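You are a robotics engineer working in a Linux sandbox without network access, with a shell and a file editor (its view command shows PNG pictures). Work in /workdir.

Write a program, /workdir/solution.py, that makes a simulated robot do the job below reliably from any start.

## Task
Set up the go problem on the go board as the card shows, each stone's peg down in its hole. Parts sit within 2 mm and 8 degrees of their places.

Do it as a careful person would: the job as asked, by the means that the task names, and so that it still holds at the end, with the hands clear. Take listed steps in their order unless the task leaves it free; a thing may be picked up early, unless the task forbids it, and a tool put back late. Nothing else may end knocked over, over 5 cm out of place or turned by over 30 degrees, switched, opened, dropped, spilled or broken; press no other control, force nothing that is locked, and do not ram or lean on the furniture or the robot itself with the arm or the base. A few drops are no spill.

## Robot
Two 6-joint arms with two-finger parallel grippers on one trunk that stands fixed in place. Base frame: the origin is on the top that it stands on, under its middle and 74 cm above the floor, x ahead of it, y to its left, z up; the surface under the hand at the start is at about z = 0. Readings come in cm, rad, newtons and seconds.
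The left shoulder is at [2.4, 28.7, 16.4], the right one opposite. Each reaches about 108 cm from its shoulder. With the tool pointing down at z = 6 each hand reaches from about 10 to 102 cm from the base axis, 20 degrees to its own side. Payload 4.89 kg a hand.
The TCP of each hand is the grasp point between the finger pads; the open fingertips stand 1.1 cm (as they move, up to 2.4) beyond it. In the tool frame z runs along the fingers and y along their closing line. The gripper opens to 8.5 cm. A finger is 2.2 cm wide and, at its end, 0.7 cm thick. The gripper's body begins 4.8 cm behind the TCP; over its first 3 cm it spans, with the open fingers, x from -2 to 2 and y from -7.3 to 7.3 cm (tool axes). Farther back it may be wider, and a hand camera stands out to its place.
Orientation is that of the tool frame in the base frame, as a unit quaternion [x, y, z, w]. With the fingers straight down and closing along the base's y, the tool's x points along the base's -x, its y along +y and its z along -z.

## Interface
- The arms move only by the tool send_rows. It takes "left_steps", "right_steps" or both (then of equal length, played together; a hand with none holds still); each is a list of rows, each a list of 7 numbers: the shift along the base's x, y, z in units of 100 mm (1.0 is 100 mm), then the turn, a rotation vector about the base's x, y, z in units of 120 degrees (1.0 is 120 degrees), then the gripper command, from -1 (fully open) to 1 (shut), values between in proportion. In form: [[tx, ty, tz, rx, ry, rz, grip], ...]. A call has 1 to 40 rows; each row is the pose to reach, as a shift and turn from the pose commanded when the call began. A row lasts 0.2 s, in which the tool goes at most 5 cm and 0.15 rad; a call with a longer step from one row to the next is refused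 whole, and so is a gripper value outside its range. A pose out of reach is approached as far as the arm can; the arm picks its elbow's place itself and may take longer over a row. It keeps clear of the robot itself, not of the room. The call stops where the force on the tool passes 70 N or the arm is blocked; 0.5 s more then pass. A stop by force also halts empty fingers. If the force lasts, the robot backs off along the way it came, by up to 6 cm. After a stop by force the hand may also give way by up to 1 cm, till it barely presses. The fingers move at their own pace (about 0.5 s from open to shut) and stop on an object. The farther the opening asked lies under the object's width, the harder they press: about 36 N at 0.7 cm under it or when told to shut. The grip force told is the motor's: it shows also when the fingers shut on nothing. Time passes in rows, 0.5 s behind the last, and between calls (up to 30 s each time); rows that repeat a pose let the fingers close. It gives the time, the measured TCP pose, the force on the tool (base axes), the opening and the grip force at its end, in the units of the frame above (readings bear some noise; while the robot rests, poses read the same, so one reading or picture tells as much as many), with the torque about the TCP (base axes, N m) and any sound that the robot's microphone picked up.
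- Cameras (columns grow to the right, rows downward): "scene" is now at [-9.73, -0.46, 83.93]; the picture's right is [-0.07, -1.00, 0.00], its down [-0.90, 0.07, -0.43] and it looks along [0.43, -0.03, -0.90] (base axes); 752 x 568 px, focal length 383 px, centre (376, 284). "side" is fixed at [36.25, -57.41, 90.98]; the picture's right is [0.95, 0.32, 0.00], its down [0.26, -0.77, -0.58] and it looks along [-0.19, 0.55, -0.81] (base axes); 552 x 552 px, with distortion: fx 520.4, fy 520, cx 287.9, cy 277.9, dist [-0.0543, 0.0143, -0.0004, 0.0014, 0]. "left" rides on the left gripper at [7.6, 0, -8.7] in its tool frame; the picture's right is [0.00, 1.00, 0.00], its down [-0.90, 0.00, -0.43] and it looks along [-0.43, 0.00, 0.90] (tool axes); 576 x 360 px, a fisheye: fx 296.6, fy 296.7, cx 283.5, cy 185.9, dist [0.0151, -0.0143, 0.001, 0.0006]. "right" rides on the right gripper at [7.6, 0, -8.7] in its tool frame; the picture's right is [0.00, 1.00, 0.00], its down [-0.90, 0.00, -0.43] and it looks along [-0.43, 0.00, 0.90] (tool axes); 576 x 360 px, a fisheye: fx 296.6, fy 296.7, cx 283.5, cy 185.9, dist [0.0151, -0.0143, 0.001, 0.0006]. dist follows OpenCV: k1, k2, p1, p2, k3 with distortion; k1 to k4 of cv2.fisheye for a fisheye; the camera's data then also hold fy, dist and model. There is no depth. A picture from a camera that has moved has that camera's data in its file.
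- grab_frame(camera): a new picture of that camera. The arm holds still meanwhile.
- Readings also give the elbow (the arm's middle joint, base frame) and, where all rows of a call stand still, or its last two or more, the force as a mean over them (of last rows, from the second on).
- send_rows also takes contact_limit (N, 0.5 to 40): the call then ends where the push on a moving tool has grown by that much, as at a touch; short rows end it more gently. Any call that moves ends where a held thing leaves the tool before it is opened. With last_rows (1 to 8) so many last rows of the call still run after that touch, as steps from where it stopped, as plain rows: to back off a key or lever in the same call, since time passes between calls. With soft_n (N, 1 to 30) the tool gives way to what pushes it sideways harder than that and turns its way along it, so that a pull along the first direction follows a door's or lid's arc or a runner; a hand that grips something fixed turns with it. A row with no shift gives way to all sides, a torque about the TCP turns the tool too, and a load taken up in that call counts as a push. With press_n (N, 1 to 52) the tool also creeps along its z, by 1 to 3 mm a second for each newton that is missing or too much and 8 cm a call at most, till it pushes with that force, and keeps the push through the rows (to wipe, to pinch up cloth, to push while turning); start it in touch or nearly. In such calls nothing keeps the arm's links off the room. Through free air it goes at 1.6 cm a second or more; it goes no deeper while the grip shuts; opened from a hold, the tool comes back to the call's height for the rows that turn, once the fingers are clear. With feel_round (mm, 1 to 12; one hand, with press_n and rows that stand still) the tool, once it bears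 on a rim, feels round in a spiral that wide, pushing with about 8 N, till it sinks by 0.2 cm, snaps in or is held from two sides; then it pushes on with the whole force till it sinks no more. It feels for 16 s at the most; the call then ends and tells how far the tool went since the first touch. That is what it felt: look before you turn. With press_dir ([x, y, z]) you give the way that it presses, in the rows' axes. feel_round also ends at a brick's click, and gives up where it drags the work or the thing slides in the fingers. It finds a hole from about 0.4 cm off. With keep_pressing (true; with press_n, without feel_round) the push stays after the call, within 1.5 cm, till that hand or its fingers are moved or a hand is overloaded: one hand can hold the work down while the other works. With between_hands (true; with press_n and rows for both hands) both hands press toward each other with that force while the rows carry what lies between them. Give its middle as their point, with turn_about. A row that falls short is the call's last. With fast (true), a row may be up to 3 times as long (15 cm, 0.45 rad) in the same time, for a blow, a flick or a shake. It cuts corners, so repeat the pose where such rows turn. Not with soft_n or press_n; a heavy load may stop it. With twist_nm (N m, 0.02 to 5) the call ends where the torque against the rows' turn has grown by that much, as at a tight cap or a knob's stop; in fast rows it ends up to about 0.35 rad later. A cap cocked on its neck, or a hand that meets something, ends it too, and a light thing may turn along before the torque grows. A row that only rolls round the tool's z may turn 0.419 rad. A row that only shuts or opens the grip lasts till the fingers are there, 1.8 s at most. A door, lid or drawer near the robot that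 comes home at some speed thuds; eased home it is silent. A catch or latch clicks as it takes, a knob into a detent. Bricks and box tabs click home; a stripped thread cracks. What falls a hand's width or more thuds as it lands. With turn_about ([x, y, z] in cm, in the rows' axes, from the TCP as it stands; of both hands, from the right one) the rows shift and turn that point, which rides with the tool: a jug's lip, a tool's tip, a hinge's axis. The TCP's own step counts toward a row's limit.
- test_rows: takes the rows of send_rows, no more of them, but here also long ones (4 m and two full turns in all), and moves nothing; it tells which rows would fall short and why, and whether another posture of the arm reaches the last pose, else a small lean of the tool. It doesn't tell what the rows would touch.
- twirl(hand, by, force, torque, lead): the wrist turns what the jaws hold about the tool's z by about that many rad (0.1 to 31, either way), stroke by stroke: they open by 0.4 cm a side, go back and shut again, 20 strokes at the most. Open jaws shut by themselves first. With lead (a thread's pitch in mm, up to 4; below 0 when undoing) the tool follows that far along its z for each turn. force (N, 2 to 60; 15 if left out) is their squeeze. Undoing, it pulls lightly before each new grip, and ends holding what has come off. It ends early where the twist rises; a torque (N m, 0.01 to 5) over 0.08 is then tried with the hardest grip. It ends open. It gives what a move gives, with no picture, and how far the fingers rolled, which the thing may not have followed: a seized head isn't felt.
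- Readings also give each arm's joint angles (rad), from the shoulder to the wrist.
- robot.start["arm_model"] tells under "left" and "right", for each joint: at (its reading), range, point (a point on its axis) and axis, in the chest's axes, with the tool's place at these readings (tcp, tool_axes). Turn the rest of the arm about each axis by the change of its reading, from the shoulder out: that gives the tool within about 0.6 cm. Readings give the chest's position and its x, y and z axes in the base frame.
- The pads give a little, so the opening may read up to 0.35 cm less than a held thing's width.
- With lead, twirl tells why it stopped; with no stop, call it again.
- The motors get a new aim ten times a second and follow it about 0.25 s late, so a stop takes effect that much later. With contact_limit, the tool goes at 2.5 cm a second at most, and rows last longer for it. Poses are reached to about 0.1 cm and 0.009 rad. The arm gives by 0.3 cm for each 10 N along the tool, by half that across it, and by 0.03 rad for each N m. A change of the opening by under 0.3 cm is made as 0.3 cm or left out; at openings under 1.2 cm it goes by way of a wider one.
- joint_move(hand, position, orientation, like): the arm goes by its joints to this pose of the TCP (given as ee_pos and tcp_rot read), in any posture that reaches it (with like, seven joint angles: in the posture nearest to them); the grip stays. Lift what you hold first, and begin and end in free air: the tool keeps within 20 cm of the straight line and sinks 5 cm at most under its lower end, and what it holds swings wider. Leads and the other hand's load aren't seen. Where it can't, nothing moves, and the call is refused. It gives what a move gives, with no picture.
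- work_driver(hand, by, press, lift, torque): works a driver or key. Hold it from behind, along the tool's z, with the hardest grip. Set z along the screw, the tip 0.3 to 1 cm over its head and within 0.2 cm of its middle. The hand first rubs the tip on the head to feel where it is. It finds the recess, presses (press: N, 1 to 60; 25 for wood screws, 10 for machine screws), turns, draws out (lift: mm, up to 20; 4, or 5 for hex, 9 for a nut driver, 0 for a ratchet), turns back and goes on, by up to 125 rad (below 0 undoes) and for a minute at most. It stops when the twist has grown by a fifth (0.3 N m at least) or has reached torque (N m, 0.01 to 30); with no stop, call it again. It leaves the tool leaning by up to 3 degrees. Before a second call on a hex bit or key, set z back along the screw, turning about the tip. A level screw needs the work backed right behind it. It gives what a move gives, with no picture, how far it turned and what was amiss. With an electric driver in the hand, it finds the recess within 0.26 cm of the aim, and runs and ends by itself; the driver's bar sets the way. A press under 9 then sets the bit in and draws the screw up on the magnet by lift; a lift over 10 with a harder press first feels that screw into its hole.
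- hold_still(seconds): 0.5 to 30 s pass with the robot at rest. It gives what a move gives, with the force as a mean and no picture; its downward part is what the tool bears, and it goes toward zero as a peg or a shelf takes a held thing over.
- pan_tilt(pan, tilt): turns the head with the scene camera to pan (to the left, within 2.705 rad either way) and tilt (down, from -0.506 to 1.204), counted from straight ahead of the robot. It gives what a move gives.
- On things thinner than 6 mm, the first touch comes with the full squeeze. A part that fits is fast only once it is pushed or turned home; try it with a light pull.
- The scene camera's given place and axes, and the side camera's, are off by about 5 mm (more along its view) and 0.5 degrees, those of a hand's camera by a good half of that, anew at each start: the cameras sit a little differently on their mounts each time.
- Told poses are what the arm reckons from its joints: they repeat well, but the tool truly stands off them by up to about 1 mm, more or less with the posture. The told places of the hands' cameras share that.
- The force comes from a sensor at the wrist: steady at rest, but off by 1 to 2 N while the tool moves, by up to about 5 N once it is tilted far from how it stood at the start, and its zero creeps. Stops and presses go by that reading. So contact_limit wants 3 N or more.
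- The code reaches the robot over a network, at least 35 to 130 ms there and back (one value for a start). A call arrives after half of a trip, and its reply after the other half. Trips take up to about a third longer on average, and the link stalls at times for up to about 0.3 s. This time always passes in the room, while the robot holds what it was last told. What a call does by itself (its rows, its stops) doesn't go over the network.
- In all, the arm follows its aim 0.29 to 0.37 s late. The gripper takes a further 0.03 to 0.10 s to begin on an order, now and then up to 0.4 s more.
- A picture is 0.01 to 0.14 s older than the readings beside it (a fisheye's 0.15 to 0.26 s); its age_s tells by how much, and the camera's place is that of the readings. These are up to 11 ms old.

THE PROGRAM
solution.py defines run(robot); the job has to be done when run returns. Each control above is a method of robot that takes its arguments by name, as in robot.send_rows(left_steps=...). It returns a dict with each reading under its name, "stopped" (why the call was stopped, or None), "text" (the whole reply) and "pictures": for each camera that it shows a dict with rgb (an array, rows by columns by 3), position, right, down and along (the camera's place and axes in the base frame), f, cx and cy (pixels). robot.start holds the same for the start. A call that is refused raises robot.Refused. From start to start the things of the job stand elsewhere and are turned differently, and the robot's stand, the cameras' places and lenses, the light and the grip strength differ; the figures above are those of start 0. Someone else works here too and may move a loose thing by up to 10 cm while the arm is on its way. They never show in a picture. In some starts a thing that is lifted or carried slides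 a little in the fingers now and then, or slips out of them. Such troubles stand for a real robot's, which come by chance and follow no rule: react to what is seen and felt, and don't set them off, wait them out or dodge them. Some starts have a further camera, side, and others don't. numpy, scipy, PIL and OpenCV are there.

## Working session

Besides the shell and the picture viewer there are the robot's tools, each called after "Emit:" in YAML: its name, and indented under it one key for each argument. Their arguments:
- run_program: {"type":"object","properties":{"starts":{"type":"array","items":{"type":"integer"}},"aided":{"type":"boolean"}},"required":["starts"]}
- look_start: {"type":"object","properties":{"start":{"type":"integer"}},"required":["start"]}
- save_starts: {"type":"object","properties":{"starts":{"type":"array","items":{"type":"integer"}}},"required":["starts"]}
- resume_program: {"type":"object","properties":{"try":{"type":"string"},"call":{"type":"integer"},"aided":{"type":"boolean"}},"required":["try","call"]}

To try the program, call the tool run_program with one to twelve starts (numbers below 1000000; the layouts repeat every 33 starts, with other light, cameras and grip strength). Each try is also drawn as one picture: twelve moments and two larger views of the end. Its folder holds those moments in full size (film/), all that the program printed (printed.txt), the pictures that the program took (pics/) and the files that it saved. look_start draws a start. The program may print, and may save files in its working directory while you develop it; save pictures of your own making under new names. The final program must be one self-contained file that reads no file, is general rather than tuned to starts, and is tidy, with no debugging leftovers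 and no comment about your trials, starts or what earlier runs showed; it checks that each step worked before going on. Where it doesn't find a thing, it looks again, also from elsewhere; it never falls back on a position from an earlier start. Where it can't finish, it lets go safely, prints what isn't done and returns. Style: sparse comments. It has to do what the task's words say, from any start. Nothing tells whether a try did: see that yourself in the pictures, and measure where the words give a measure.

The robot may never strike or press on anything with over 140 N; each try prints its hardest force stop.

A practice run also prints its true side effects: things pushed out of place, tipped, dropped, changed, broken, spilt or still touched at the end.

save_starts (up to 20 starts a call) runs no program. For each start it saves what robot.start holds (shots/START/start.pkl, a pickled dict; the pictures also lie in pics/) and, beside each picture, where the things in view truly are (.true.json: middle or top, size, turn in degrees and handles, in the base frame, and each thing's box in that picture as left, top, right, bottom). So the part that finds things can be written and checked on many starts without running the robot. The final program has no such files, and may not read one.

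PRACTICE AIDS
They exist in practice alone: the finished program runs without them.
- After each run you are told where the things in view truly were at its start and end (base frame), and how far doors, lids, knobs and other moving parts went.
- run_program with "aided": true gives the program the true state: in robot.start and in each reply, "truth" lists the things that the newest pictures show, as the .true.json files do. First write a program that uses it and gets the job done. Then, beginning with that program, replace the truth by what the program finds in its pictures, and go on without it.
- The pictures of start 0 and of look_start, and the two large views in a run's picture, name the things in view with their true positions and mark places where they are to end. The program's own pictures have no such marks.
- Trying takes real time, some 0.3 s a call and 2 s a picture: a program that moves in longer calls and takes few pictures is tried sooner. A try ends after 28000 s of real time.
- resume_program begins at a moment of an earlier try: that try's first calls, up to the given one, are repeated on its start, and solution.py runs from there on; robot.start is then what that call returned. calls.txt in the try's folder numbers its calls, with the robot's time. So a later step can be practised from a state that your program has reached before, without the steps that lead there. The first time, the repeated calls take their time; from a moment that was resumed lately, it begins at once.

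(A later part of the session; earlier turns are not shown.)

```bash
cd /workdir && cat dev/p5_job.py
```

```text
class Lookout:
    """Takes the pictures and keeps the table up to date."""

    def __init__(self, rig):
        self.rig, self.table = rig, rig.table
        self.variety, self.dice = 0.0, np.random.default_rng(0)

    def vary(self):
        """From now on, a repeated look is taken from another place."""
        self.variety = 0.8

    def view(self, hand=None):
        name = hand.name if hand else 'scene'
        view = View(self.rig.robot.grab_frame(camera=name)['pictures'][name], hand.mount if hand else np.zeros(6))
        for each in self.rig.hands:
            row = each.pose.as_row()[None]
            for points in (finger_points(each.opening), linkage_points(each.opening)):
                for side in np.split(in_world(row, points)[0], 2):
                    view.hide_hull(side)
            view.hide(each.model.posture(row, each.opening).hand[0])
        view.clear_of_hand = view.visible.copy()
        view.hide(np.vstack([MAST_SPHERES[:12] + [0, 0, 0, 1.2], *(each.spheres() for each in self.rig.hands)]))
        if hand and hand.grip:
            view.hide([(*hand.pose.at + hand.pose.axes @ hand.grip.offset, 1.5)])
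        return view

    def try_aim(self, hand, point, distance, earlier=(), slant=0.0):
        """Brings the camera to see the point from so far, unhidden, and from another side than before."""
        bearing = 24 * DEG if distance < 25 else 12 * DEG
        sight = Grip(CAMERA_IN_TOOL + distance * leaning(np.pi, bearing), 0.0)
        rows = np.vstack([sight.rows(point, Planner.YAWS[::2], pitch) for pitch in np.arange(-30, 61, 15) * DEG])
        eyes = in_world(rows, CAMERA_IN_TOOL[None])[:, 0]
        rays = unit(eyes - point)
        wrist = hand.model.posture(np.vstack([rows, hand.pose.as_row()]), hand.opening).wrist_turn
        costs = (0.1 * np.abs(wrist[:-1] - wrist[-1]) + 0.2 * np.abs(rows[:, 4])
                 + 1.5 * np.abs(np.arccos(rays[:, 2]) - slant) + self.table.in_shelter(point - 0.8 * UP, eyes))
        costs += self.variety * self.dice.random(len(costs))
        for view in earlier:
            costs += 3 * np.maximum(40 * DEG - np.arccos(np.clip(rays @ unit(view.at - point), -1, 1)), 0)
        usable = (self.rig.body_gap(hand, rows, hand.opening) > 0.5) & (self.rig.finger_gap(rows, hand.opening) > 1.5)
        ranked = rows[usable][np.argsort(costs[usable])]
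        return any(self.rig.try_move(hand, Pose(row[:3], *row[3:])) for row in ranked[:8])

    def aim(self, hand, point, *how):
        if not self.try_aim(hand, point, *how):
            raise Failure(f'the {hand.name} camera cannot see {np.round(point[:2])}')

    def look(self, hand):
        view = self.view(hand)
        view.hide_hull(self.table.card.face_points, 0.6)
        self.note_board(view)
        self.note_things(view)
        return view

    def note_board(self, view):
        """Refits the board and tells which holes show empty."""
        match = match_holes(view, self.table.board)
        if match and len(match[0]) >= 12:
            board, _, misfit = fit_board([(view, *match)], self.table.board)
            if misfit < 0.5 and board_fills(view, board):
                view.empty_cells = {tuple(cell) for cell in match[0].astype(int).tolist()}
                self.table.set_board(board)
                for stone in self.table.stones:
                    if stone.cell in view.empty_cells:
                        stone.doubt()

    def note_things(self, view):
        table = self.table
        for rack in find_racks(view):
            table.racks = [rack] + [old for old in table.racks if np.linalg.norm(old.at - rack.at) > 12]
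        spotted = spot_stones(view, table)
        for stone in list(table.stones):
            ray = unit(view.at - stone.at)
            apart = [np.linalg.norm(np.cross(new.at - stone.at, ray)) for new in spotted]
            if min(apart, default=9) < 1.4:
                new = spotted.pop(int(np.argmin(apart)))
                stone.sightings += 1
                if not stone.measured:
                    stone.vote(new.whiteness)
                    if new.clarity > stone.clarity:
                        stone.at, stone.floor, stone.clarity = new.at, new.floor, new.clarity
            elif (not stone.cell and ray[2] > 0.75 and not table.in_shelter(stone.at - 0.3 * UP, view.at)
                  and appearance(view, stone.at).is_bare):
                table.stones.remove(stone)
        for new in spotted:
            if all(np.linalg.norm((new.at - stone.at)[:2]) > 1.7 for stone in table.stones):
                table.stones.append(new)

    def overview(self):
        """Finds board and card from the head, turning it if they do not show."""
        for hand in sorted(self.rig.hands, key=lambda hand: -hand.pose.at[1] * hand.model.side):
            self.rig.park(hand)
        for head in (None, (0.0, 1.1), (0.3, 1.0), (-0.3, 1.0), (0.0, 0.8)):
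            if head:
                self.rig.robot.pan_tilt(pan=head[0], tilt=head[1])
            view = self.view()
            board, card = board_outline(view), self.table.card or card_outline(view)
            if board and card:
                self.table.card = card
                self.table.set_board(board.turned_like(self.table.board))
                return
        raise Failure('the board or the card is not in sight')

    def find_board(self, hand):
        """Looks down on the whole board and places it by its holes and its lettering."""
        views = []
        for _ in range(4):
            self.aim(hand, self.table.board.at, 38, views)
            views.append(self.view(hand))
            rough = (board_outline(views[-1]) or self.table.board).turned_like(self.table.board)
            match = match_holes(views[-1], rough)
            if match:
                board = fit_board([(views[-1], *match)], rough)[0]
                quarters = label_turns(views[-1], board)
                if quarters is not None and board_fills(views[-1], board):
                    self.table.set_board(replace(board, yaw=wrap(board.yaw + quarters * np.pi / 2)))
                    return views[-1], (np.round(self.table.board.cell_at(board.hole(match[0]))), match[1])
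        raise Failure('the board is not where it was')

    def calibrate(self, hand):
        """Fits the camera's mount to views of the board's holes from several sides."""
        view, match = self.find_board(hand)
        matches = [(view, *match)]
        for yaw, pitch in ((-100, 0), (0, 25), (80, 0), (-50, -15), (40, 15), (130, 15), (-140, 20)):
            if self.rig.try_move(hand, Pose(self.table.board.at + 11 * UP, hand.model.side * yaw * DEG, pitch * DEG)):
                view = self.view(hand)
                match = match_holes(view, self.table.board)
                matches += [(view, *match)] if match else []
            if len(matches) == 4:
                board, mount, misfit = fit_board(matches, self.table.board, hand.mount)
                if misfit > 0.35:
                    break
                hand.mount, hand.calibrated = mount, True
                self.table.set_board(board)
                return
        raise Failure(f'the views of the {hand.name} camera do not agree')

    def read_card(self, hand):
        """The problem's stones by cell, once two views agree and between them show every cell."""
        readings = []
        for column, distance, pitch in ((4, 38, -38), (2, 34, -30), (6, 34, -30), (4, 46, -45), (4, 42, -15)):
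            sight = Grip(CAMERA_IN_TOOL + distance * leaning(np.pi, 15 * DEG), 0.0)
            card = self.table.card
            if not self.rig.try_move(hand, sight.pose(card.diagram(column, 4.5), card.yaw, pitch * DEG)):
                continue
            view = self.view(hand)
            outline = card_outline(view)
            card = outline and fit_diagram(view, outline)
            if not card:
                continue
            self.table.card, new = card, read_diagram(view, card)
            for old in readings:
                if old | new == new | old and len(old | new) == LINES ** 2:
                    return {cell: colour for cell, colour in (old | new).items() if colour}
            readings.append(new)
        raise Failure('the card cannot be read')

    def measure(self, hand, stone):
        """Looks at a stone from several sides until it is plain how it rests; gives its patches, or None."""
        views = []
        for count in range(1, 6):
            if not self.try_aim(hand, stone.at, 17.5, views, 24 * DEG):
                break
            views.append(self.look(hand))
            if stone not in self.table.stones:
                raise Failure('the stone is no longer there')
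            patches = [Patch(view, stone, self.table.blocks) for view in views]
            if count == 1:
                continue
            fits = [fit for fit in fit_stone(patches, stone) if self.table.can_rest(fit[1])]
            (score, best), (second, _) = fits[:2]
            margin = (0.2, 0.13, 0.1, 0.08 if stone.failures < 2 else 0.0)[count - 2]
            if score > 0.22 and 1 - second / score > margin and (count > 2 or not best.rolls):
                stone.vote(np.nansum([appearance(view, best.at).whiteness for view in views]))
                stone.tilt, stone.yaw, stone.measured = best.tilt, best.yaw, True
                stone.cell = self.table.cell_of(best)
                stone.at = self.table.seat(stone.cell) if stone.cell else best.at
                return patches
        return None


class Job:
    SURVEYS = ([(14, 12), (21, 33), (25, 51), (39, 28)],
               [(30, 22), (12, 26), (42, 46), (17, 58), (52, 30), (5, 14)],
               [(20, 18), (33, 38), (18, 44), (34, 60), (56, 50), (46, 18)])
    PECKS = [(0, 0), (0.25, 0), (-0.25, 0), (0, 0.25), (0, -0.25), (0.5, 0), (-0.5, 0), (0.75, 0), (-0.75, 0), (0, 0)]

    def __init__(self, robot):
        self.table = Table()
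        self.rig = Rig(robot, self.table)
        self.lookout = Lookout(self.rig)
        self.problem = self.plan = None
        self.surveys = 0

    @property
    def done(self):
        return {stone.cell for stone in self.table.stones if self.problem.get(stone.cell) == stone.colour}

    @property
    def open_cells(self):
        return sorted(set(self.problem) - self.done)

    @property
    def loose(self):
        return [stone for stone in self.table.stones if self.problem.get(stone.cell) != stone.colour]

    @property
    def working_hand(self):
        return min(self.rig.hands, key=lambda hand: (not hand.grip, hand.pose.at[2]))

    def hands_for(self, point):
        return sorted(self.rig.hands, key=lambda hand: np.linalg.norm(hand.model.base - point))

    def take_over(self, hand, idle=None):
        """Gets the other arm out of this one's way."""
        self.rig.park(hand.other, idle)

    def prepare(self):
        for hand in self.rig.hands:
            hand.line(hand.pose.shifted(max(42 - hand.pose.at[2], 0) * UP), settle=0)
        for attempt in range(4):
            try:
                self.lookout.overview()
                for hand in self.rig.hands[::-1 if attempt % 2 else 1]:
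                    self.take_over(hand)
                    self.problem = self.problem or self.lookout.read_card(hand)
                    if not hand.calibrated:
                        self.lookout.calibrate(hand)
                        self.sweep(hand, self.SURVEYS[0])
                return
            except Failure as failure:
                print(f'Looking again: {failure}.')
        raise Failure('the board and the card could not be made out')

    def sweep(self, hand, places):
        self.take_over(hand)
        for x, y in places:
            with contextlib.suppress(Failure):
                self.lookout.aim(hand, np.array([x, y * hand.model.side, 0.0]), 33)
                self.lookout.look(hand)

    def look_over_board(self):
        hand = self.working_hand
        self.take_over(hand)
        try:
            view, _ = self.lookout.find_board(hand)
        except Failure:
            self.lookout.overview()
            view, _ = self.lookout.find_board(hand)
        view.hide_hull(self.table.card.face_points, 0.6)
        self.lookout.note_board(view)
        self.lookout.note_things(view)
        return view

    def search(self):
        """Looks over the table again, from other places each time, until a wanted stone turns up."""
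        self.surveys += 1
        self.lookout.vary()
        for stone in self.loose:
            stone.doubt()
        self.look_over_board()
        for hand in sorted(self.rig.hands, key=lambda hand: hand.pose.at[2]):
            if not self.missing():
                return
            self.sweep(hand, self.SURVEYS[self.surveys % len(self.SURVEYS)])
        for stone in self.loose:
            stone.failures = min(stone.failures, 4)

    def missing(self):
        wanted = [self.problem[cell] for cell in self.open_cells]
        return any(wanted.count(colour) > sum(stone.colour == colour and stone.failures < 6 for stone in self.loose)
                   for colour in wanted)

    def cells_for(self, stone):
        cells = [cell for cell in best_cells(self.open_cells, self.done) if self.problem[cell] == stone.colour]
        return cells[:2]

    def next_stone(self):
        """Strays on the board first, then the stones that have given least trouble."""
        working = self.working_hand
        wanted = {self.problem[cell] for cell in self.open_cells}

        def rank(stone):
            stray = self.table.board.covers(stone.at) and (stone.cell is None or stone.cell in self.problem)
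            urgency = 0 if stray else 3 if self.cells_for(stone) else 9
            return (urgency + stone.failures + 1.5 * (stone.sightings < 2)
                    + 0.5 * (self.hands_for(stone.at)[0] is not working)
                    - 0.01 * np.linalg.norm(working.model.base - stone.at))

        stones = [stone for stone in self.loose if stone.colour in wanted or self.table.board.covers(stone.at)]
        return min((stone for stone in stones if stone.failures < 6), key=rank, default=None)

    def measure(self, stone, hands):
        """Has the stone measured by the first hand that can see it well."""
        stone.doubt()
        for hand in hands:
            self.take_over(hand)
            hand.set_opening(AJAR)
            patches = self.lookout.measure(hand, stone)
            if patches:
                return patches
        return None

    def approach(self, stone, hands):
        """Brings a hand over the stone by the best plan that the arm proves able to follow; gives that plan."""
        cells, spares = self.cells_for(stone), spare_cells(self.table, stone, self.problem)
        for _ in range(8):
            plan = plan_move(self.rig, stone, cells, spares, hands)
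            if not plan:
                break
            hand, grasp = plan.hand, plan.grip.pose(stone.at, plan.take.yaw, plan.take.pitch)
            stone.tried += ((hand.name, plan.idle.yaw, plan.take.yaw),)
            self.take_over(hand, plan.idle)
            hand.set_opening(plan.take.opening)
            over = grasp.shifted(HOVER * UP)
            if self.rig.try_move(hand, over) and self.rig.in_reach(hand, sample_path([over, grasp], 1.5)):
                return plan
        return None

    def handle(self, stone):
        hands = self.hands_for(stone.at)[::-1 if stone.failures % 3 == 2 else 1]
        patches = self.measure(stone, hands)
        if stone not in self.loose:
            return
        if not patches and not stone.failures:
            raise Failure('it is not plain how the stone lies')
        self.plan = patches and self.approach(stone, hands)
        if not self.plan:
            # A stone is about as wide every way, so the deepest grip takes it to the open mat however it lies.
            stone.measured, stone.tilt, stone.clarity, stone.failures = False, INVERTED, np.inf, stone.failures + 1
            stone.at = np.array([*stone.at[:2], stone.floor + rest_height(INVERTED)])
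            self.plan = self.approach(stone, hands)
        if not self.plan:
            raise Failure('there is no room to take the stone')
        self.pick(self.plan, patches)
        self.put(self.plan, self.plan.leave, holes=stone.measured)

    def pick(self, plan, patches):
        """Takes the stone under the hand, once a last look shows it still there."""
        hand, (_, stone, yaw, pitch, opening, _) = plan.hand, plan.take
        last = Patch(self.lookout.look(hand), stone, self.table.blocks)
        score, seen = fit_place([last], stone, 0.64)
        moved = stone.measured and (score < 0.1 or np.linalg.norm(seen.at - stone.at) > 0.35)
        if moved or stone not in self.table.stones:
            raise Failure('the stone has moved')
        stone.at = fit_place([*patches, last, last], stone, 0.32)[1].at if stone.measured else stone.at
        grasp = plan.grip.pose(stone.at, yaw, pitch)
        if self.rig.room_beside(grasp.as_row()[None], opening, stone)[0] < 0:
            raise Failure('something is in the way of the fingers')
        hand.line(grasp.shifted(3 * UP), settle=0)
        if hand.lower(grasp, 5) and hand.pose.at[2] > grasp.at[2] + 0.15:
            hand.rise(HOVER)
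            raise Failure('the fingers met something')
        hand.set_opening(SQUEEZE)
        if not hand.holds_stone:
            hand.set_opening(opening)
            hand.rise(HOVER)
            raise Failure('the fingers did not get the stone by its rim')
        self.table.stones.remove(stone)
        hand.grip = plan.grip
        hand.rise(max(self.table.seat((0, 0))[2] + 3.3 - stone.at[2], 3.3))
        self.check_hold(hand)

    def check_hold(self, hand):
        if not hand.holds_stone:
            hand.grip = None
            hand.set_opening(AJAR)
            raise Failure('the stone slipped out')

    def carry(self, hand, pose):
        try:
            self.rig.move(hand, pose, hang=0.8)
        finally:
            self.check_hold(hand)

    def other_place(self, plan, holes):
        """A new place for the stone in the hand, as things stand now."""
        stone, planner = plan.take.stone, Planner(self.rig, plan.hand, plan.idle)
        spares = spare_cells(self.table, stone, self.problem)
        places = planner.destinations(stone, self.cells_for(stone), spares) if holes else []
        places += [(9.0, planner.onto_mat, (spot, lean)) for spot in planner.free_spots(stone)
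                   for lean in (UPRIGHT, LEANING, -LEANING, LYING, -LYING, INVERTED)]
        leave = planner.leave(plan.grip, stone, places, 30.0)
        if leave is None:
            raise Failure('there is no place for the stone')
        return leave

    def put(self, plan, leave, holes):
        """Carries the stone over its place and leaves it there, once a look shows that nothing has changed."""
        hand, grip = plan.hand, plan.grip
        for _ in range(4):
            stone = leave.stone
            over = grip.pose(stone.at + (HOVER - 1) * UP, leave.yaw, leave.pitch)
            self.carry(hand, over)
            view = self.lookout.look(hand)
            if stone.cell and not view.empty_cells:
                self.look_over_board()
                self.carry(hand, over)
            planned, stone.at = stone.at, self.table.seat(stone.cell) if stone.cell else stone.at
            rest = grip.pose(stone.at, leave.yaw, leave.pitch)
            room = self.rig.room_beside(rest.shifted(leave.short * UP).as_row()[None], leave.opening, stone)[0]
            if room > 0 and np.linalg.norm(stone.at - planned) < 0.5 and self.table.is_free(stone.at, stone.floor):
                break
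            leave = self.other_place(plan, holes)
        else:
            raise Failure('the place for the stone does not stay free')
        if stone.cell:
            self.insert(hand, rest, leave.short)
        else:
            hand.line(rest.shifted(2.0 * UP), settle=0)
            hand.lower(rest.shifted(leave.short * UP), 4)
        hand.set_opening(leave.opening)
        hand.grip = None
        stone.sightings, stone.failures, stone.whiteness = 2, plan.take.stone.failures, plan.take.stone.whiteness
        self.table.stones.append(stone)
        hand.rise(HOVER, settle=1)
        if stone.cell:
            self.check_seated(stone, self.lookout.look(hand))

    def insert(self, hand, seated, short):
        """Lowers the peg into its hole: on the rim it follows the rim's push, beside it it tries again nearby."""
        surface = HEAD_BOTTOM - PEG_END
        for along, aside in self.PECKS:
            aim = seated.shifted(turn(seated.yaw) @ (along, aside, 0))
            hand.line(aim.shifted(1.7 * UP))
            free = hand.read('contact_force')
            hand.lower(aim.shifted(short * UP), 5)
            for pushes in range(5):
                self.check_hold(hand)
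                height = hand.pose.at[2] - seated.at[2]
                if height < surface - 0.45:
                    return
                if height > 1.6 or pushes == (2 if height > 0.8 else 4):
                    break
                hand.line(aim.shifted(max(height - 0.25, short) * UP), settle=0)
                aim = aim.shifted(np.clip(0.02 * (hand.read('contact_force') - free), -0.1, 0.1) * [1, 1, 0])
            hand.rise(max(1.5 - height, 0.5))
            if height > 1.6:
                break
            surface = max(surface, height)
        hand.rise(3)
        raise Failure('the peg does not find the hole')

    def check_seated(self, stone, view):
        """Doubts a stone that does not show at its seat in its colour."""
        patch = Patch(view, stone)
        score, seen = fit_place([patch], stone, 0.64)
        whiteness = appearance(view, stone.at).whiteness * (1 if stone.colour == 'white' else -1)
        if score < 0.15 or np.linalg.norm(seen.at - stone.at) > 0.015 * patch.range or whiteness < -0.1:
            stone.doubt()

    def inspect(self):
        """Checks the finished board from above, and each stone's height from the side."""
        self.look_over_board()
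        hand, views = self.working_hand, []
        for _ in range(2):
            self.lookout.aim(hand, self.table.seat(np.mean(list(self.problem), axis=0)), 26, views, 35 * DEG)
            views.append(self.lookout.look(hand))
            for stone in self.table.stones:
                if stone.cell and views[-1].shows(stone.at, 1.3):
                    self.check_seated(stone, views[-1])

    def recover(self, stone):
        """Looks round the place of a mishap."""
        hand = self.working_hand
        stone.failures += 1
        if stone.failures > 1:
            self.lookout.vary()
        if hand.grip:
            with contextlib.suppress(Failure):
                self.check_hold(hand)
        with contextlib.suppress(Failure):
            self.lookout.aim(hand, hand.pose.at * [1, 1, 0], 30)
            self.lookout.look(hand)
        self.look_over_board()

    def work(self):
        self.prepare()
        inspections = 0
        for _ in range(70):
            stone = self.next_stone()
            try:
                if self.working_hand.grip:
                    self.put(self.plan, self.other_place(self.plan, holes=False), holes=False)
                elif self.missing() and self.surveys < 7 and not (stone and self.cells_for(stone)):
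                    self.search()
                elif stone and (self.open_cells or stone.failures < 2):
                    try:
                        self.handle(stone)
                    except Failure as failure:
                        print(f'Trying again: {failure}.')
                        self.recover(stone)
                elif self.open_cells or inspections == 3:
                    return
                else:
                    inspections += 1
                    self.inspect()
                    if not self.open_cells and not self.next_stone():
                        return
            except Failure as failure:
                print(f'Trying again: {failure}.')

    def finish(self):
        for hand in sorted(self.rig.hands, key=lambda hand: hand.pose.at[2]):
            with contextlib.suppress(Failure):
                if hand.grip:
                    hand.lower(hand.pose.shifted((1.5 - hand.pose.at[2]) * UP), 4)
                    hand.set_opening(AJAR)
                    hand.rise(HOVER)
                self.rig.park(hand)
        if self.problem is None:
            print('Not done: the card was not read.')
        elif self.open_cells:
            names = (f'{self.problem[column, row]} on {LETTERS[column]}{row + 1}' for column, row in self.open_cells)
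            print(f'Not done: {", ".join(names)}.')
        else:
            print(f'All {len(self.problem)} stones are in their holes.')


def run(robot):
    job = Job(robot)
    try:
        job.work()
    except Failure as failure:
        print(f'Stopping: {failure}.')
    finally:
        job.finish()
```

```bash
cd /workdir && cat dev/p2a_view.py dev/p2d_stones.py dev/p4_plan.py
```

```text
class View:
    """A picture with its camera; mount corrects the told place and axes, in the camera's own frame."""

    def __init__(self, picture, mount=np.zeros(6)):
        self.picture = picture
        self.rgb = cv2.GaussianBlur(picture['rgb'].astype(np.float32), (0, 0), 0.6)
        self.visible = np.ones(self.rgb.shape[:2], np.uint8)
        self.clear_of_hand = self.visible
        self.empty_cells = set()
        self.focal = np.array([picture['f'], picture.get('fy', picture['f'])])
        self.centre = np.array([picture['cx'], picture['cy']]) - 0.5
        self.fisheye = picture.get('model') == 'fisheye'
        self.remount(mount)

    def remount(self, mount):
        told = np.array([self.picture[key] for key in ('right', 'down', 'along')]).T
        self.at = self.picture['position'] + told @ mount[:3]
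        self.axes = told @ Rotation.from_rotvec(mount[3:]).as_matrix()

    def project(self, points):
        local = (points - self.at) @ self.axes
        if not self.fisheye:
            return local[..., :2] / np.maximum(local[..., 2:], 1e-3) * self.focal + self.centre
        off = np.maximum(np.hypot(local[..., 0], local[..., 1]), 1e-9)
        angle = np.minimum(np.arctan2(off, local[..., 2]), 1.6)
        bent = angle * np.polyval([*self.picture['dist'][::-1], 1], angle ** 2)
        return local[..., :2] * (bent / off)[..., None] * self.focal + self.centre

    def lookup(self, image, points):
        return cv2.remap(image, self.project(points).astype(np.float32), None, cv2.INTER_LINEAR)

    def sample(self, points):
        """The colours at a 2D array of points, and where they can be seen."""
        pixels = self.project(points).astype(np.float32)
        return (cv2.remap(self.rgb, pixels, None, cv2.INTER_LINEAR),
                cv2.remap(self.visible, pixels, None, cv2.INTER_NEAREST) > 0)

    def shows(self, at, radius):
        ring = heading(np.arange(8) * np.pi / 4)[:, :2] @ across(unit(at - self.at))
        return self.sample(at + radius * ring[None])[1].all()

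    def hide(self, spheres):
        """Masks what lies behind the spheres."""
        ring = heading(np.linspace(0, 2 * np.pi, 14, endpoint=False))[:, :2]
        for *centre, radius in spheres:
            ray = centre - self.at
            if np.linalg.norm(ray) > radius + 1 and unit(ray) @ self.axes[:, 2] > 0.1:
                outline = self.project(centre + 1.04 * radius * ring @ across(unit(ray)))
                if np.abs(outline).max() < 5000:
                    cv2.fillConvexPoly(self.visible, np.round(outline).astype(np.int32), 0)

    def hide_hull(self, points, margin=0.22):
        """Masks what lies behind a convex body."""
        grown = (points[:, None] + margin * np.vstack([np.eye(3), -np.eye(3)])).reshape(-1, 3)
        grown = grown[unit(grown - self.at) @ self.axes[:, 2] > 0.2]
        if len(grown):
            cv2.fillConvexPoly(self.visible, cv2.convexHull(np.round(self.project(grown)).astype(np.int32)), 0)


def across(direction):
    """Two unit vectors square to the direction and to each other."""
    first = unit(np.cross(direction, UP if abs(direction[2]) < 0.999 else heading(0.0)))
    return np.array([first, np.cross(direction, first)])


def find_racks(view):
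    """Brown blocks, each placed by the six holes in its top."""
    grid = level_grid(view.at * [1, 1, 0] + RACK_SIZE[2] * UP, 32, 0.2)
    rgb, seen = view.sample(grid)
    light = tones(view.rgb)[0]
    spots = np.clip(cv2.GaussianBlur(light, (0, 0), 8) - cv2.GaussianBlur(light, (0, 0), 1.2), -0.2, 1.5) * view.visible
    holes = np.array(list(itertools.product((-5, 0, 5), (-2.5, 2.5), RACK_SIZE[2:])))
    points = np.vstack([holes] + [holes + 0.8 * heading(k * np.pi / 2) for k in range(4)])

    def score(points):
        values = view.lookup(spots, points).reshape(len(points), 5, len(holes))
        return np.sort(values[:, 0] - values[:, 1:].max(axis=1), axis=1)[:, 1:].mean(axis=1)

    for at, yaw, sides, filled in rectangles(is_rack(rgb) & seen, grid, 0.2):
        if np.abs(np.array(sides) - RACK_SIZE[:2] - 0.5).max() < 2.5 and filled > 0.7:
            at, yaw, match = best_placement(score, points, (*at[:2], yaw), (1.8, 1.8, 10 * DEG), (0.2, 0.2, 2 * DEG))
            if match > 0.3:
                yield Block(at, yaw, RACK_SIZE)


def colourfulness(rgb):
    """About 1 for the mat and the wood, and 0 for black, grey and white."""
    _, red, blue = tones(rgb)
    return np.clip(-(red + blue) / 0.45, -0.4, 1.3) + np.clip((red - blue - 0.1) / 0.5, 0, 1.3)


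class Appearance(NamedTuple):
    """How well a spot stands out on nearly all sides, how white and how colourful it is, and the mat round it."""
    contrast: float = np.nan
    whiteness: float = np.nan
    tint: float = np.nan
    mat: float = np.nan

    @property
    def is_bare(self):
        """Glare takes the contrast from a stone, but does not give it the colour of the ground."""
        return self.contrast < (0.3 if self.tint > 0.35 else 0.08)


def appearance(view, at):
    rays = heading(np.arange(24) * np.pi / 12)[:, :2] @ across(unit(at - view.at))
    rgb, seen = view.sample(at + rays[:, None] * np.array([0.15, 0.3, 0.45, 0.6, 1.35, 1.5, 1.65, 1.8])[:, None])
    sides = rgb[:, 4:].reshape(8, -1, 3).mean(axis=1)[seen.reshape(8, -1).all(axis=1)]
    if len(sides) < 5 or not seen[:, :4].all():
        return Appearance()
    inside = np.median(rgb[:, :4], axis=(0, 1))
    light, lighter = tones(inside)[0], tones(inside)[0] - tones(sides)[0]
    contrast = np.minimum(colourfulness(sides), 1.2) - colourfulness(inside) + 0.6 * np.minimum(np.abs(lighter), 1.0)
    whiteness = np.median(lighter) + light - 4.15
    return Appearance(np.sort(contrast)[1], whiteness, colourfulness(inside), is_mat(sides).mean())


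def spot_stones(view, table):
    """Round, colourless things on the mat or on a block, as rough stones."""
    step, found = 0.15, []
    for block in [None, *table.blocks]:
        floor = block.top if block else 0.0
        reach = min(1.2 * (view.at[2] - floor), 45)
        middle, half = (block.at, 0.75 * block.size[0]) if block else (view.at, reach)
        grid = level_grid(np.array([*middle[:2], floor + 1.1]), half, step)
        rgb, seen = view.sample(grid)
        light, colour = tones(rgb)[0], np.minimum(colourfulness(cv2.GaussianBlur(rgb, (0, 0), 0.8)), 1.2)
        share = np.maximum(ring_mean(seen, 1.4, 1.9, step), 0.01)
        lighter, paler = (ring_mean(values, 0, 0.8, step) - ring_mean(values * seen, 1.4, 1.9, step) / share
                          for values in (light, -colour))
        score = (paler + 0.5 * np.minimum(np.abs(lighter), 0.9)) * (ring_mean(seen, 0, 1.0, step) > 0.97)
        for index in peaks(score, 0.45, 2.4 / step):
            at = grid[index]
            in_the_open = 0 < at[0] < table.wall - 2 and not table.card.covers(at, 0.3)
            if in_the_open and np.linalg.norm((at - view.at)[:2]) < reach and table.floor_at(at) == floor:
                contrast, whiteness, _, mat = appearance(view, at)
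                if contrast > 0.55 and (mat < 0.2 if block else mat > 0.2):
                    clarity = unit(view.at - at)[2] ** 3 / np.linalg.norm(view.at - at)
                    found.append(Stone('black', at, floor=floor, clarity=clarity))
                    found[-1].vote(whiteness)
    return found


def edge_field(image, step):
    """Slopes as complex numbers with the angle doubled, so that dark to light and light to dark agree."""
    down, right = np.gradient(image, step)
    return (right + 1j * down) ** 2


class Patch:
    """The surroundings of a stone in one view, for matching the stone's outline."""
    STEP, HALF, SHAPE_HALF = 0.05, 62, 36

    def __init__(self, view, stone, blocks=()):
        self.eye = view.at
        self.range = np.linalg.norm(stone.at - self.eye)
        self.ray = (stone.at - self.eye) / self.range
        self.plane = across(self.ray)
        ticks = np.arange(-self.HALF, self.HALF + 1) * self.STEP
        points = stone.at + np.stack(np.meshgrid(ticks, ticks), axis=-1) @ self.plane
        self.rgb, seen = view.lookup(view.rgb, points), view.lookup(view.clear_of_hand, points) > 0
        for block in blocks:
            if block.top > stone.floor + 1:
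                exits = self.eye + (points - self.eye) * ((block.top - self.eye[2]) / (points[..., 2:] - self.eye[2]))
                seen &= ~block.covers(exits, 0.1) | (np.linalg.norm(exits - self.eye, axis=-1) > self.range)
        self.seen = cv2.erode(seen.astype(np.float32), np.ones((5, 5), np.uint8))
        light = cv2.GaussianBlur(tones(self.rgb)[0], (0, 0), 0.8)
        colour = np.minimum(colourfulness(cv2.GaussianBlur(self.rgb, (0, 0), 1.5)), 1.5)
        edges = edge_field(light, self.STEP) + 0.15 * edge_field(colour, self.STEP)
        edges *= self.seen / (np.abs(edges) + 2.2)
        self.edges = np.dstack([edges.real, edges.imag]).astype(np.float32)

    def pixels(self, points):
        offset = points - self.eye
        return offset @ self.plane.T * (self.range / self.STEP / (offset @ self.ray))[..., None]

    def outline(self, at, axis):
        """The edge field of a stone's silhouette and of the crease that faces the camera."""
        ring = heading(np.linspace(0, 2 * np.pi, 24, endpoint=False))[:, :2] @ across(axis)

        def cover(profile):
            mask = np.zeros((8 * self.SHAPE_HALF + 4,) * 2, np.uint8)
            points = self.pixels(at + np.vstack([h * axis + r * ring for h, r in profile])) - self.pixels(at)
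            hull = cv2.convexHull(np.round((points + self.SHAPE_HALF) * 4 + 1.5).astype(np.int32))
            cv2.fillConvexPoly(mask, hull, 255)
            return cv2.resize(mask, None, fx=0.25, fy=0.25, interpolation=cv2.INTER_AREA) / np.float32(255)

        peg = cover(PEG_PROFILE)
        whole = np.maximum(cover(HEAD_PROFILE), peg)
        face = cover(HEAD_PROFILE[:1]) * (1 - peg) if axis @ self.ray > 0 else cover(HEAD_PROFILE[2:])
        field = edge_field(whole, 1) + 0.25 * edge_field(face, 1) * cv2.erode(whole, np.ones((5, 5), np.uint8))
        return field / np.sqrt(np.abs(field) + 1e-9) * self.STEP / (2 * np.pi * HEAD_RADIUS)

    def match(self, places, axis):
        """For a stone at each place: how much of its outline is an edge, and how much can be seen."""
        outline = self.outline(places.mean(axis=(0, 1)), axis)
        pixels = self.pixels(places) + self.HALF - self.SHAPE_HALF
        sums = (cv2.matchTemplate(image, kernel.astype(np.float32), cv2.TM_CCORR) for image, kernel in
                ((self.edges, np.dstack([outline.real, outline.imag])), (self.seen, np.abs(outline))))
        return np.array([ndimage.map_coordinates(image, pixels.T[::-1], order=2).T for image in sums])


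def fit_place(patches, stone, reach=0.96):
    """The score and the place of the best match for a stone that rests like this one."""
    at = stone.at
    for half, step in ((reach, 0.08), (0.08, 0.02)):
        places = level_grid(at, half, step)
        edge, seen = sum(patch.match(places, stone.axis) for patch in patches)
        score = edge / (0.8 * seen + 0.2 * len(patches))
        at = places.reshape(-1, 3)[score.argmax()]
    return score.max(), replace(stone, at=at)


def fit_stone(patches, stone):
    """The best match for each way of resting, as (score, stone), the best first."""
    def best(guess, turns, reach):
        turned = (replace(guess, yaw=guess.yaw + by * DEG) for by in turns)
        return max((fit_place(patches, each, reach) for each in turned), key=lambda fit: fit[0])

    heights = [(tilt, rest_height(tilt)) for tilt in (UPRIGHT, LEANING, LYING, INVERTED)]
    if stone.floor:
        heights.append((UPRIGHT, -HEAD_BOTTOM))
    fits = []
    for tilt, height in heights:
        guess = replace(stone, at=np.array([*stone.at[:2], stone.floor + height]), tilt=tilt, yaw=0.0, measured=True)
        if guess.rolls:
            fits.append(best(best(guess, range(0, 360, 20), 0.96)[1], range(-12, 13, 4), 0.16))
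        else:
            fits.append(fit_place(patches, guess))
    return sorted(fits, key=lambda fit: -fit[0])

class Grip(NamedTuple):
    """Where a held stone is in the tool frame, how far it leans beyond the hand's pitch, and whether it sits askew."""
    offset: np.ndarray
    lean: float
    askew: bool = False

    @property
    def hold(self):
        """The share of the head's rim that lies between the pads."""
        rim = self.offset - np.linspace(-0.32, 0.32, 9)[:, None] * [np.sin(self.lean), 0, np.cos(self.lean)]
        return np.mean((np.abs(rim[:, 0]) < FINGER_HALF_WIDTH - 0.12) & (rim[:, 2] < fingertip(WIDTH) - 0.04))

    def short(self, pitch, height):
        """How far above its resting height the stone is when the fingertips near the ground."""
        droop = -((finger_points(WIDTH) - self.offset) @ tool_axes(0.0, pitch)[2]).min()
        return max(0.0, droop + 0.1 - height)

    def pose(self, at, yaw, pitch):
        return Pose(at - tool_axes(yaw, pitch) @ self.offset, yaw, pitch)

    def rows(self, at, yaws, pitch):
        pitches = np.full_like(yaws, pitch)
        return np.column_stack([at - tool_axes(yaws, pitches) @ self.offset, yaws, pitches])


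class Contact(NamedTuple):
    """A way to take or to leave a stone; on leaving it, the hand stops by short before the stone rests."""
    cost: float
    stone: Stone
    yaw: float
    pitch: float
    opening: float
    short: float = 0.0


class Plan(NamedTuple):
    cost: float
    hand: Hand
    idle: Pose
    grip: Grip
    take: Contact
    leave: Contact


def cornered(cell, taken):
    """Whether stones stand next to the cell both in its row and in its column."""
    return all(any((cell[0] + k * dx, cell[1] + k * dy) in taken for k in (-1, 1)) for dx, dy in ((1, 0), (0, 1)))


def best_cells(open_cells, taken):
    """The cells to fill next so that the fewest are cornered when their turn comes."""
    def stuck(first):
        rest = set(open_cells) - {first}
        while free := {cell for cell in rest if not cornered(cell, rest | taken | {first})}:
            rest -= free
        return len(rest) + cornered(first, taken)

    counts = {cell: stuck(cell) for cell in open_cells}
    return [cell for cell, count in counts.items() if count == min(counts.values())]


class Planner:
    """Chooses the grip and the poses for one hand to move a stone into a hole, or a step nearer to standing upright."""
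    YAWS = np.arange(0, 360, 7.5) * DEG
    PITCH_RANGE = (-46 * DEG, 63 * DEG)

    def __init__(self, rig, hand, idle):
        self.rig, self.table, self.hand, self.idle = rig, rig.table, hand, idle
        self.wrist_turn = hand.model.posture(hand.pose.as_row()[None], WIDTH).wrist_turn[0]
        self.known = {}

    def arm_room(self, rows):
        low_and_high = np.vstack([rows, rows + [0, 0, HOVER, 0, 0]])
        return self.rig.body_gap(self.hand, low_and_high, WIDTH + 1, self.idle).reshape(2, -1).min(axis=0)

    def arm_costs(self, at, yaws, pitch):
        """How awkward each yaw is for the arm; infinite where it cannot go."""
        key = (at.tobytes(), yaws.tobytes(), round(pitch, 3))
            rows = Grip(np.array([0, 0, fingertip(WIDTH)]), 0.0).rows(at, yaws, pitch)
            room, wrist = self.arm_room(rows), self.hand.model.posture(rows, WIDTH).wrist_turn
            near_stop = np.maximum(np.abs(wrist) - self.hand.model.turn_limit + 0.3, 0)
            costs = 0.06 * np.abs(wrist - self.wrist_turn) + 1.5 * near_stop + 0.6 * np.maximum(1.5 - room, 0)
            self.known[key] = np.where(room > 0, costs, np.inf)

    def contact(self, grip, stone, yaws, pitch, costs, limit, short=0.0):
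        """The best of the yaws for coming straight down on the stone's place, if it costs less than the limit."""
        costs = costs + self.arm_costs(stone.at, yaws, pitch)
        if costs.min() >= limit:
            return None
        rows, costs = grip.rows(stone.at + short * UP, yaws[costs < limit], pitch), costs[costs < limit]
        best = None
        for opening, penalty in ((AJAR, 0.0), (WIDTH + 0.6, 0.5)):
            room = self.rig.room_beside(rows, opening, stone)
            total = np.where(room > 0.12, costs + penalty + 4 * np.maximum(0.6 - room, 0) + 0.2 * (1.5 - room), np.inf)
            k = total.argmin()
            if total[k] < limit and self.arm_room(rows[k:k + 1])[0] > 0:
                limit, best = total[k], Contact(total[k], stone, rows[k, 3], pitch, opening, short)
            if limit < costs.min() + 0.5:
                break
        return best

    def into_hole(self, grip, stone, cost, limit, cell):
        pitch = -grip.lean
        short = grip.short(pitch, -HEAD_BOTTOM)
        seated = Stone(stone.colour, self.table.seat(cell), floor=self.table.board.top, measured=True, cell=cell)
        if grip.askew or short > MOST_SHORT or not self.table.is_free(seated.at, seated.floor, stone):
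            return None
        yaws = self.YAWS + self.table.board.yaw
        return self.contact(grip, seated, yaws, pitch, cost + 0.6 * abs(pitch) + 2 * short, limit, short)

    def onto_mat(self, grip, stone, cost, limit, spot, lean):
        pitch, tilt = wrap(lean - grip.lean), abs(lean)
        short = grip.short(pitch, rest_height(tilt))
        if short > MOST_SHORT or not self.PITCH_RANGE[0] < pitch < self.PITCH_RANGE[1]:
            return None
        left = Stone(stone.colour, spot + rest_height(tilt) * UP, tilt)
        regrasp = np.minimum(self.arm_costs(left.at, self.YAWS + np.pi * (lean < 0), 42 * DEG), 2.0)
        return self.contact(grip, left, self.YAWS, pitch, cost + regrasp + 0.6 * abs(pitch) + 2 * short, limit, short)

    def free_spots(self, stone):
        """Two open places on the mat, within easy reach."""
        grid = level_grid(np.array([32, 28 * self.hand.model.side, 0]), 24, 2).reshape(-1, 3)
        grid = grid[(grid[:, 0] > 15) & (grid[:, 0] < 49) & (np.abs(grid[:, 1]) < 45)]
        reach = np.linalg.norm((grid - self.hand.model.base)[:, :2], axis=1)
        score = (self.table.distance(grid, (stone,), 9) + 0.3 * np.minimum(self.table.card.distance(grid), 22)
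                 - 0.6 * np.maximum(36 - reach, 0) - 0.04 * np.linalg.norm(grid - stone.at, axis=1))
        first = grid[score.argmax()]
        return [first, grid[np.where(np.linalg.norm(grid - first, axis=1) > 10, score, -np.inf).argmax()]]

    def destinations(self, stone, cells, spares):
        """(cost, planning method, its arguments) for each place to leave the stone, the most useful first."""
        if not stone.measured:
            return [(0.0, self.onto_mat, (spot, stone.tilt)) for spot in self.free_spots(stone)]
        found = [(0.0, self.into_hole, (cell,)) for cell in cells] + [(1.6, self.into_hole, (cell,)) for cell in spares]
        for spot in self.free_spots(stone):
            for cost, tilt in ((3.0, LEANING), (4.5, LYING), (6.0, INVERTED)):
                no_gain = tilt >= stone.tilt
                if not no_gain or np.linalg.norm(spot - stone.at) > 5:
                    found += [(cost + 2.5 * no_gain, self.onto_mat, (spot, sign * tilt)) for sign in (1, -1)]
        return sorted(found, key=lambda destination: destination[0])

    @staticmethod
    def leave(grip, stone, destinations, limit=np.inf):
        best = None
        for cost, method, arguments in destinations:
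            contact = cost < limit and method(grip, stone, cost, limit, *arguments)
            if contact:
                limit, best = contact.cost, contact
        return best

    def grips(self, stone):
        """(cost, grip, pitch, yaws, the yaws' own costs) for each way to close on the stone's rim."""
        sides = [(stone.tilt, self.YAWS + self.table.board.yaw, np.zeros(1))]
        if stone.rolls:
            sides = [(sign * stone.tilt, stone.yaw + flip, np.array(slants) * DEG)
                     for sign, flip in ((1, 0), (-1, np.pi)) for slants in ([0], [-10, 10, -20, 20, -32, 32])]
        for (lean, yaws, slants), pitch, x, depth in itertools.product(
                sides, np.arange(-42, 57, 7) * DEG, (0, -0.3, 0.3, -0.55, 0.55, -0.75, 0.75), (0.25, 0.08, 0.45)):
            grip = Grip(np.array([x, 0, fingertip(WIDTH) - depth]), wrap(lean - pitch), slants.any())
            if grip.hold > 0.5 and not grip.short(pitch, stone.at[2] - stone.floor):
                yield 0.6 * abs(pitch) + 0.9 * abs(x) + 2 * (1 - grip.hold), grip, pitch, yaws + slants, 6 * slants ** 2

    def plan(self, stone, cells, spares, extra, limit):
        """The cheapest plan under the limit; approaches that were already made to this stone cost more."""
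        destinations = self.destinations(stone, cells, spares)
        least = 0.2 + stone.measured * {UPRIGHT: 0.0, LEANING: 0.0, LYING: 3.0, INVERTED: 4.5}[stone.tilt]
        best = None
        for cost, grip, pitch, yaws, penalties in sorted(self.grips(stone), key=lambda option: option[0]):
            if extra + cost + least >= limit:
                break
            repeats = sum((np.abs(wrap(yaws - yaw)) < 25 * DEG) + 0.5 * (swing == self.idle.yaw)
                          for name, swing, yaw in stone.tried if name == self.hand.name)
            costs = extra + cost + penalties + repeats
            take = self.contact(grip, stone, yaws, pitch, costs, limit - max(least, 3 * grip.askew))
            leave = take and self.leave(grip, stone, destinations, limit - take.cost - 0.1)
            if leave:
                limit = take.cost + leave.cost
                best = Plan(limit, self.hand, self.idle, grip, take, leave)
        return best


def plan_move(rig, stone, cells, spares, hands):
    """The best plan with either hand, the other arm swung out of the way as needed."""
    best = None
    for (rank, hand), swing in itertools.product(enumerate(hands), PARKING_SWINGS):
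        extra = 0.9 * rank + 0.4 * (swing != PARKING_SWINGS[0])
        planner = Planner(rig, hand, rig.parking(hand.other, swing))
        best = planner.plan(stone, cells, spares, extra, best.cost if best else 30.0) or best
    return best


def spare_cells(table, stone, problem):
    """Holes with room all round, those between the arms first."""
    cells = [cell for cell in itertools.product(range(LINES), repeat=2) if cell != stone.cell
             and all(np.abs(np.subtract(cell, other)).max() > 1 for other in problem)
             and table.distance(table.seat(cell), (stone, table.board)) > 4]
    return sorted(cells, key=lambda cell: np.linalg.norm(table.seat(cell)[:2] - (32, 0)))[:2]
```

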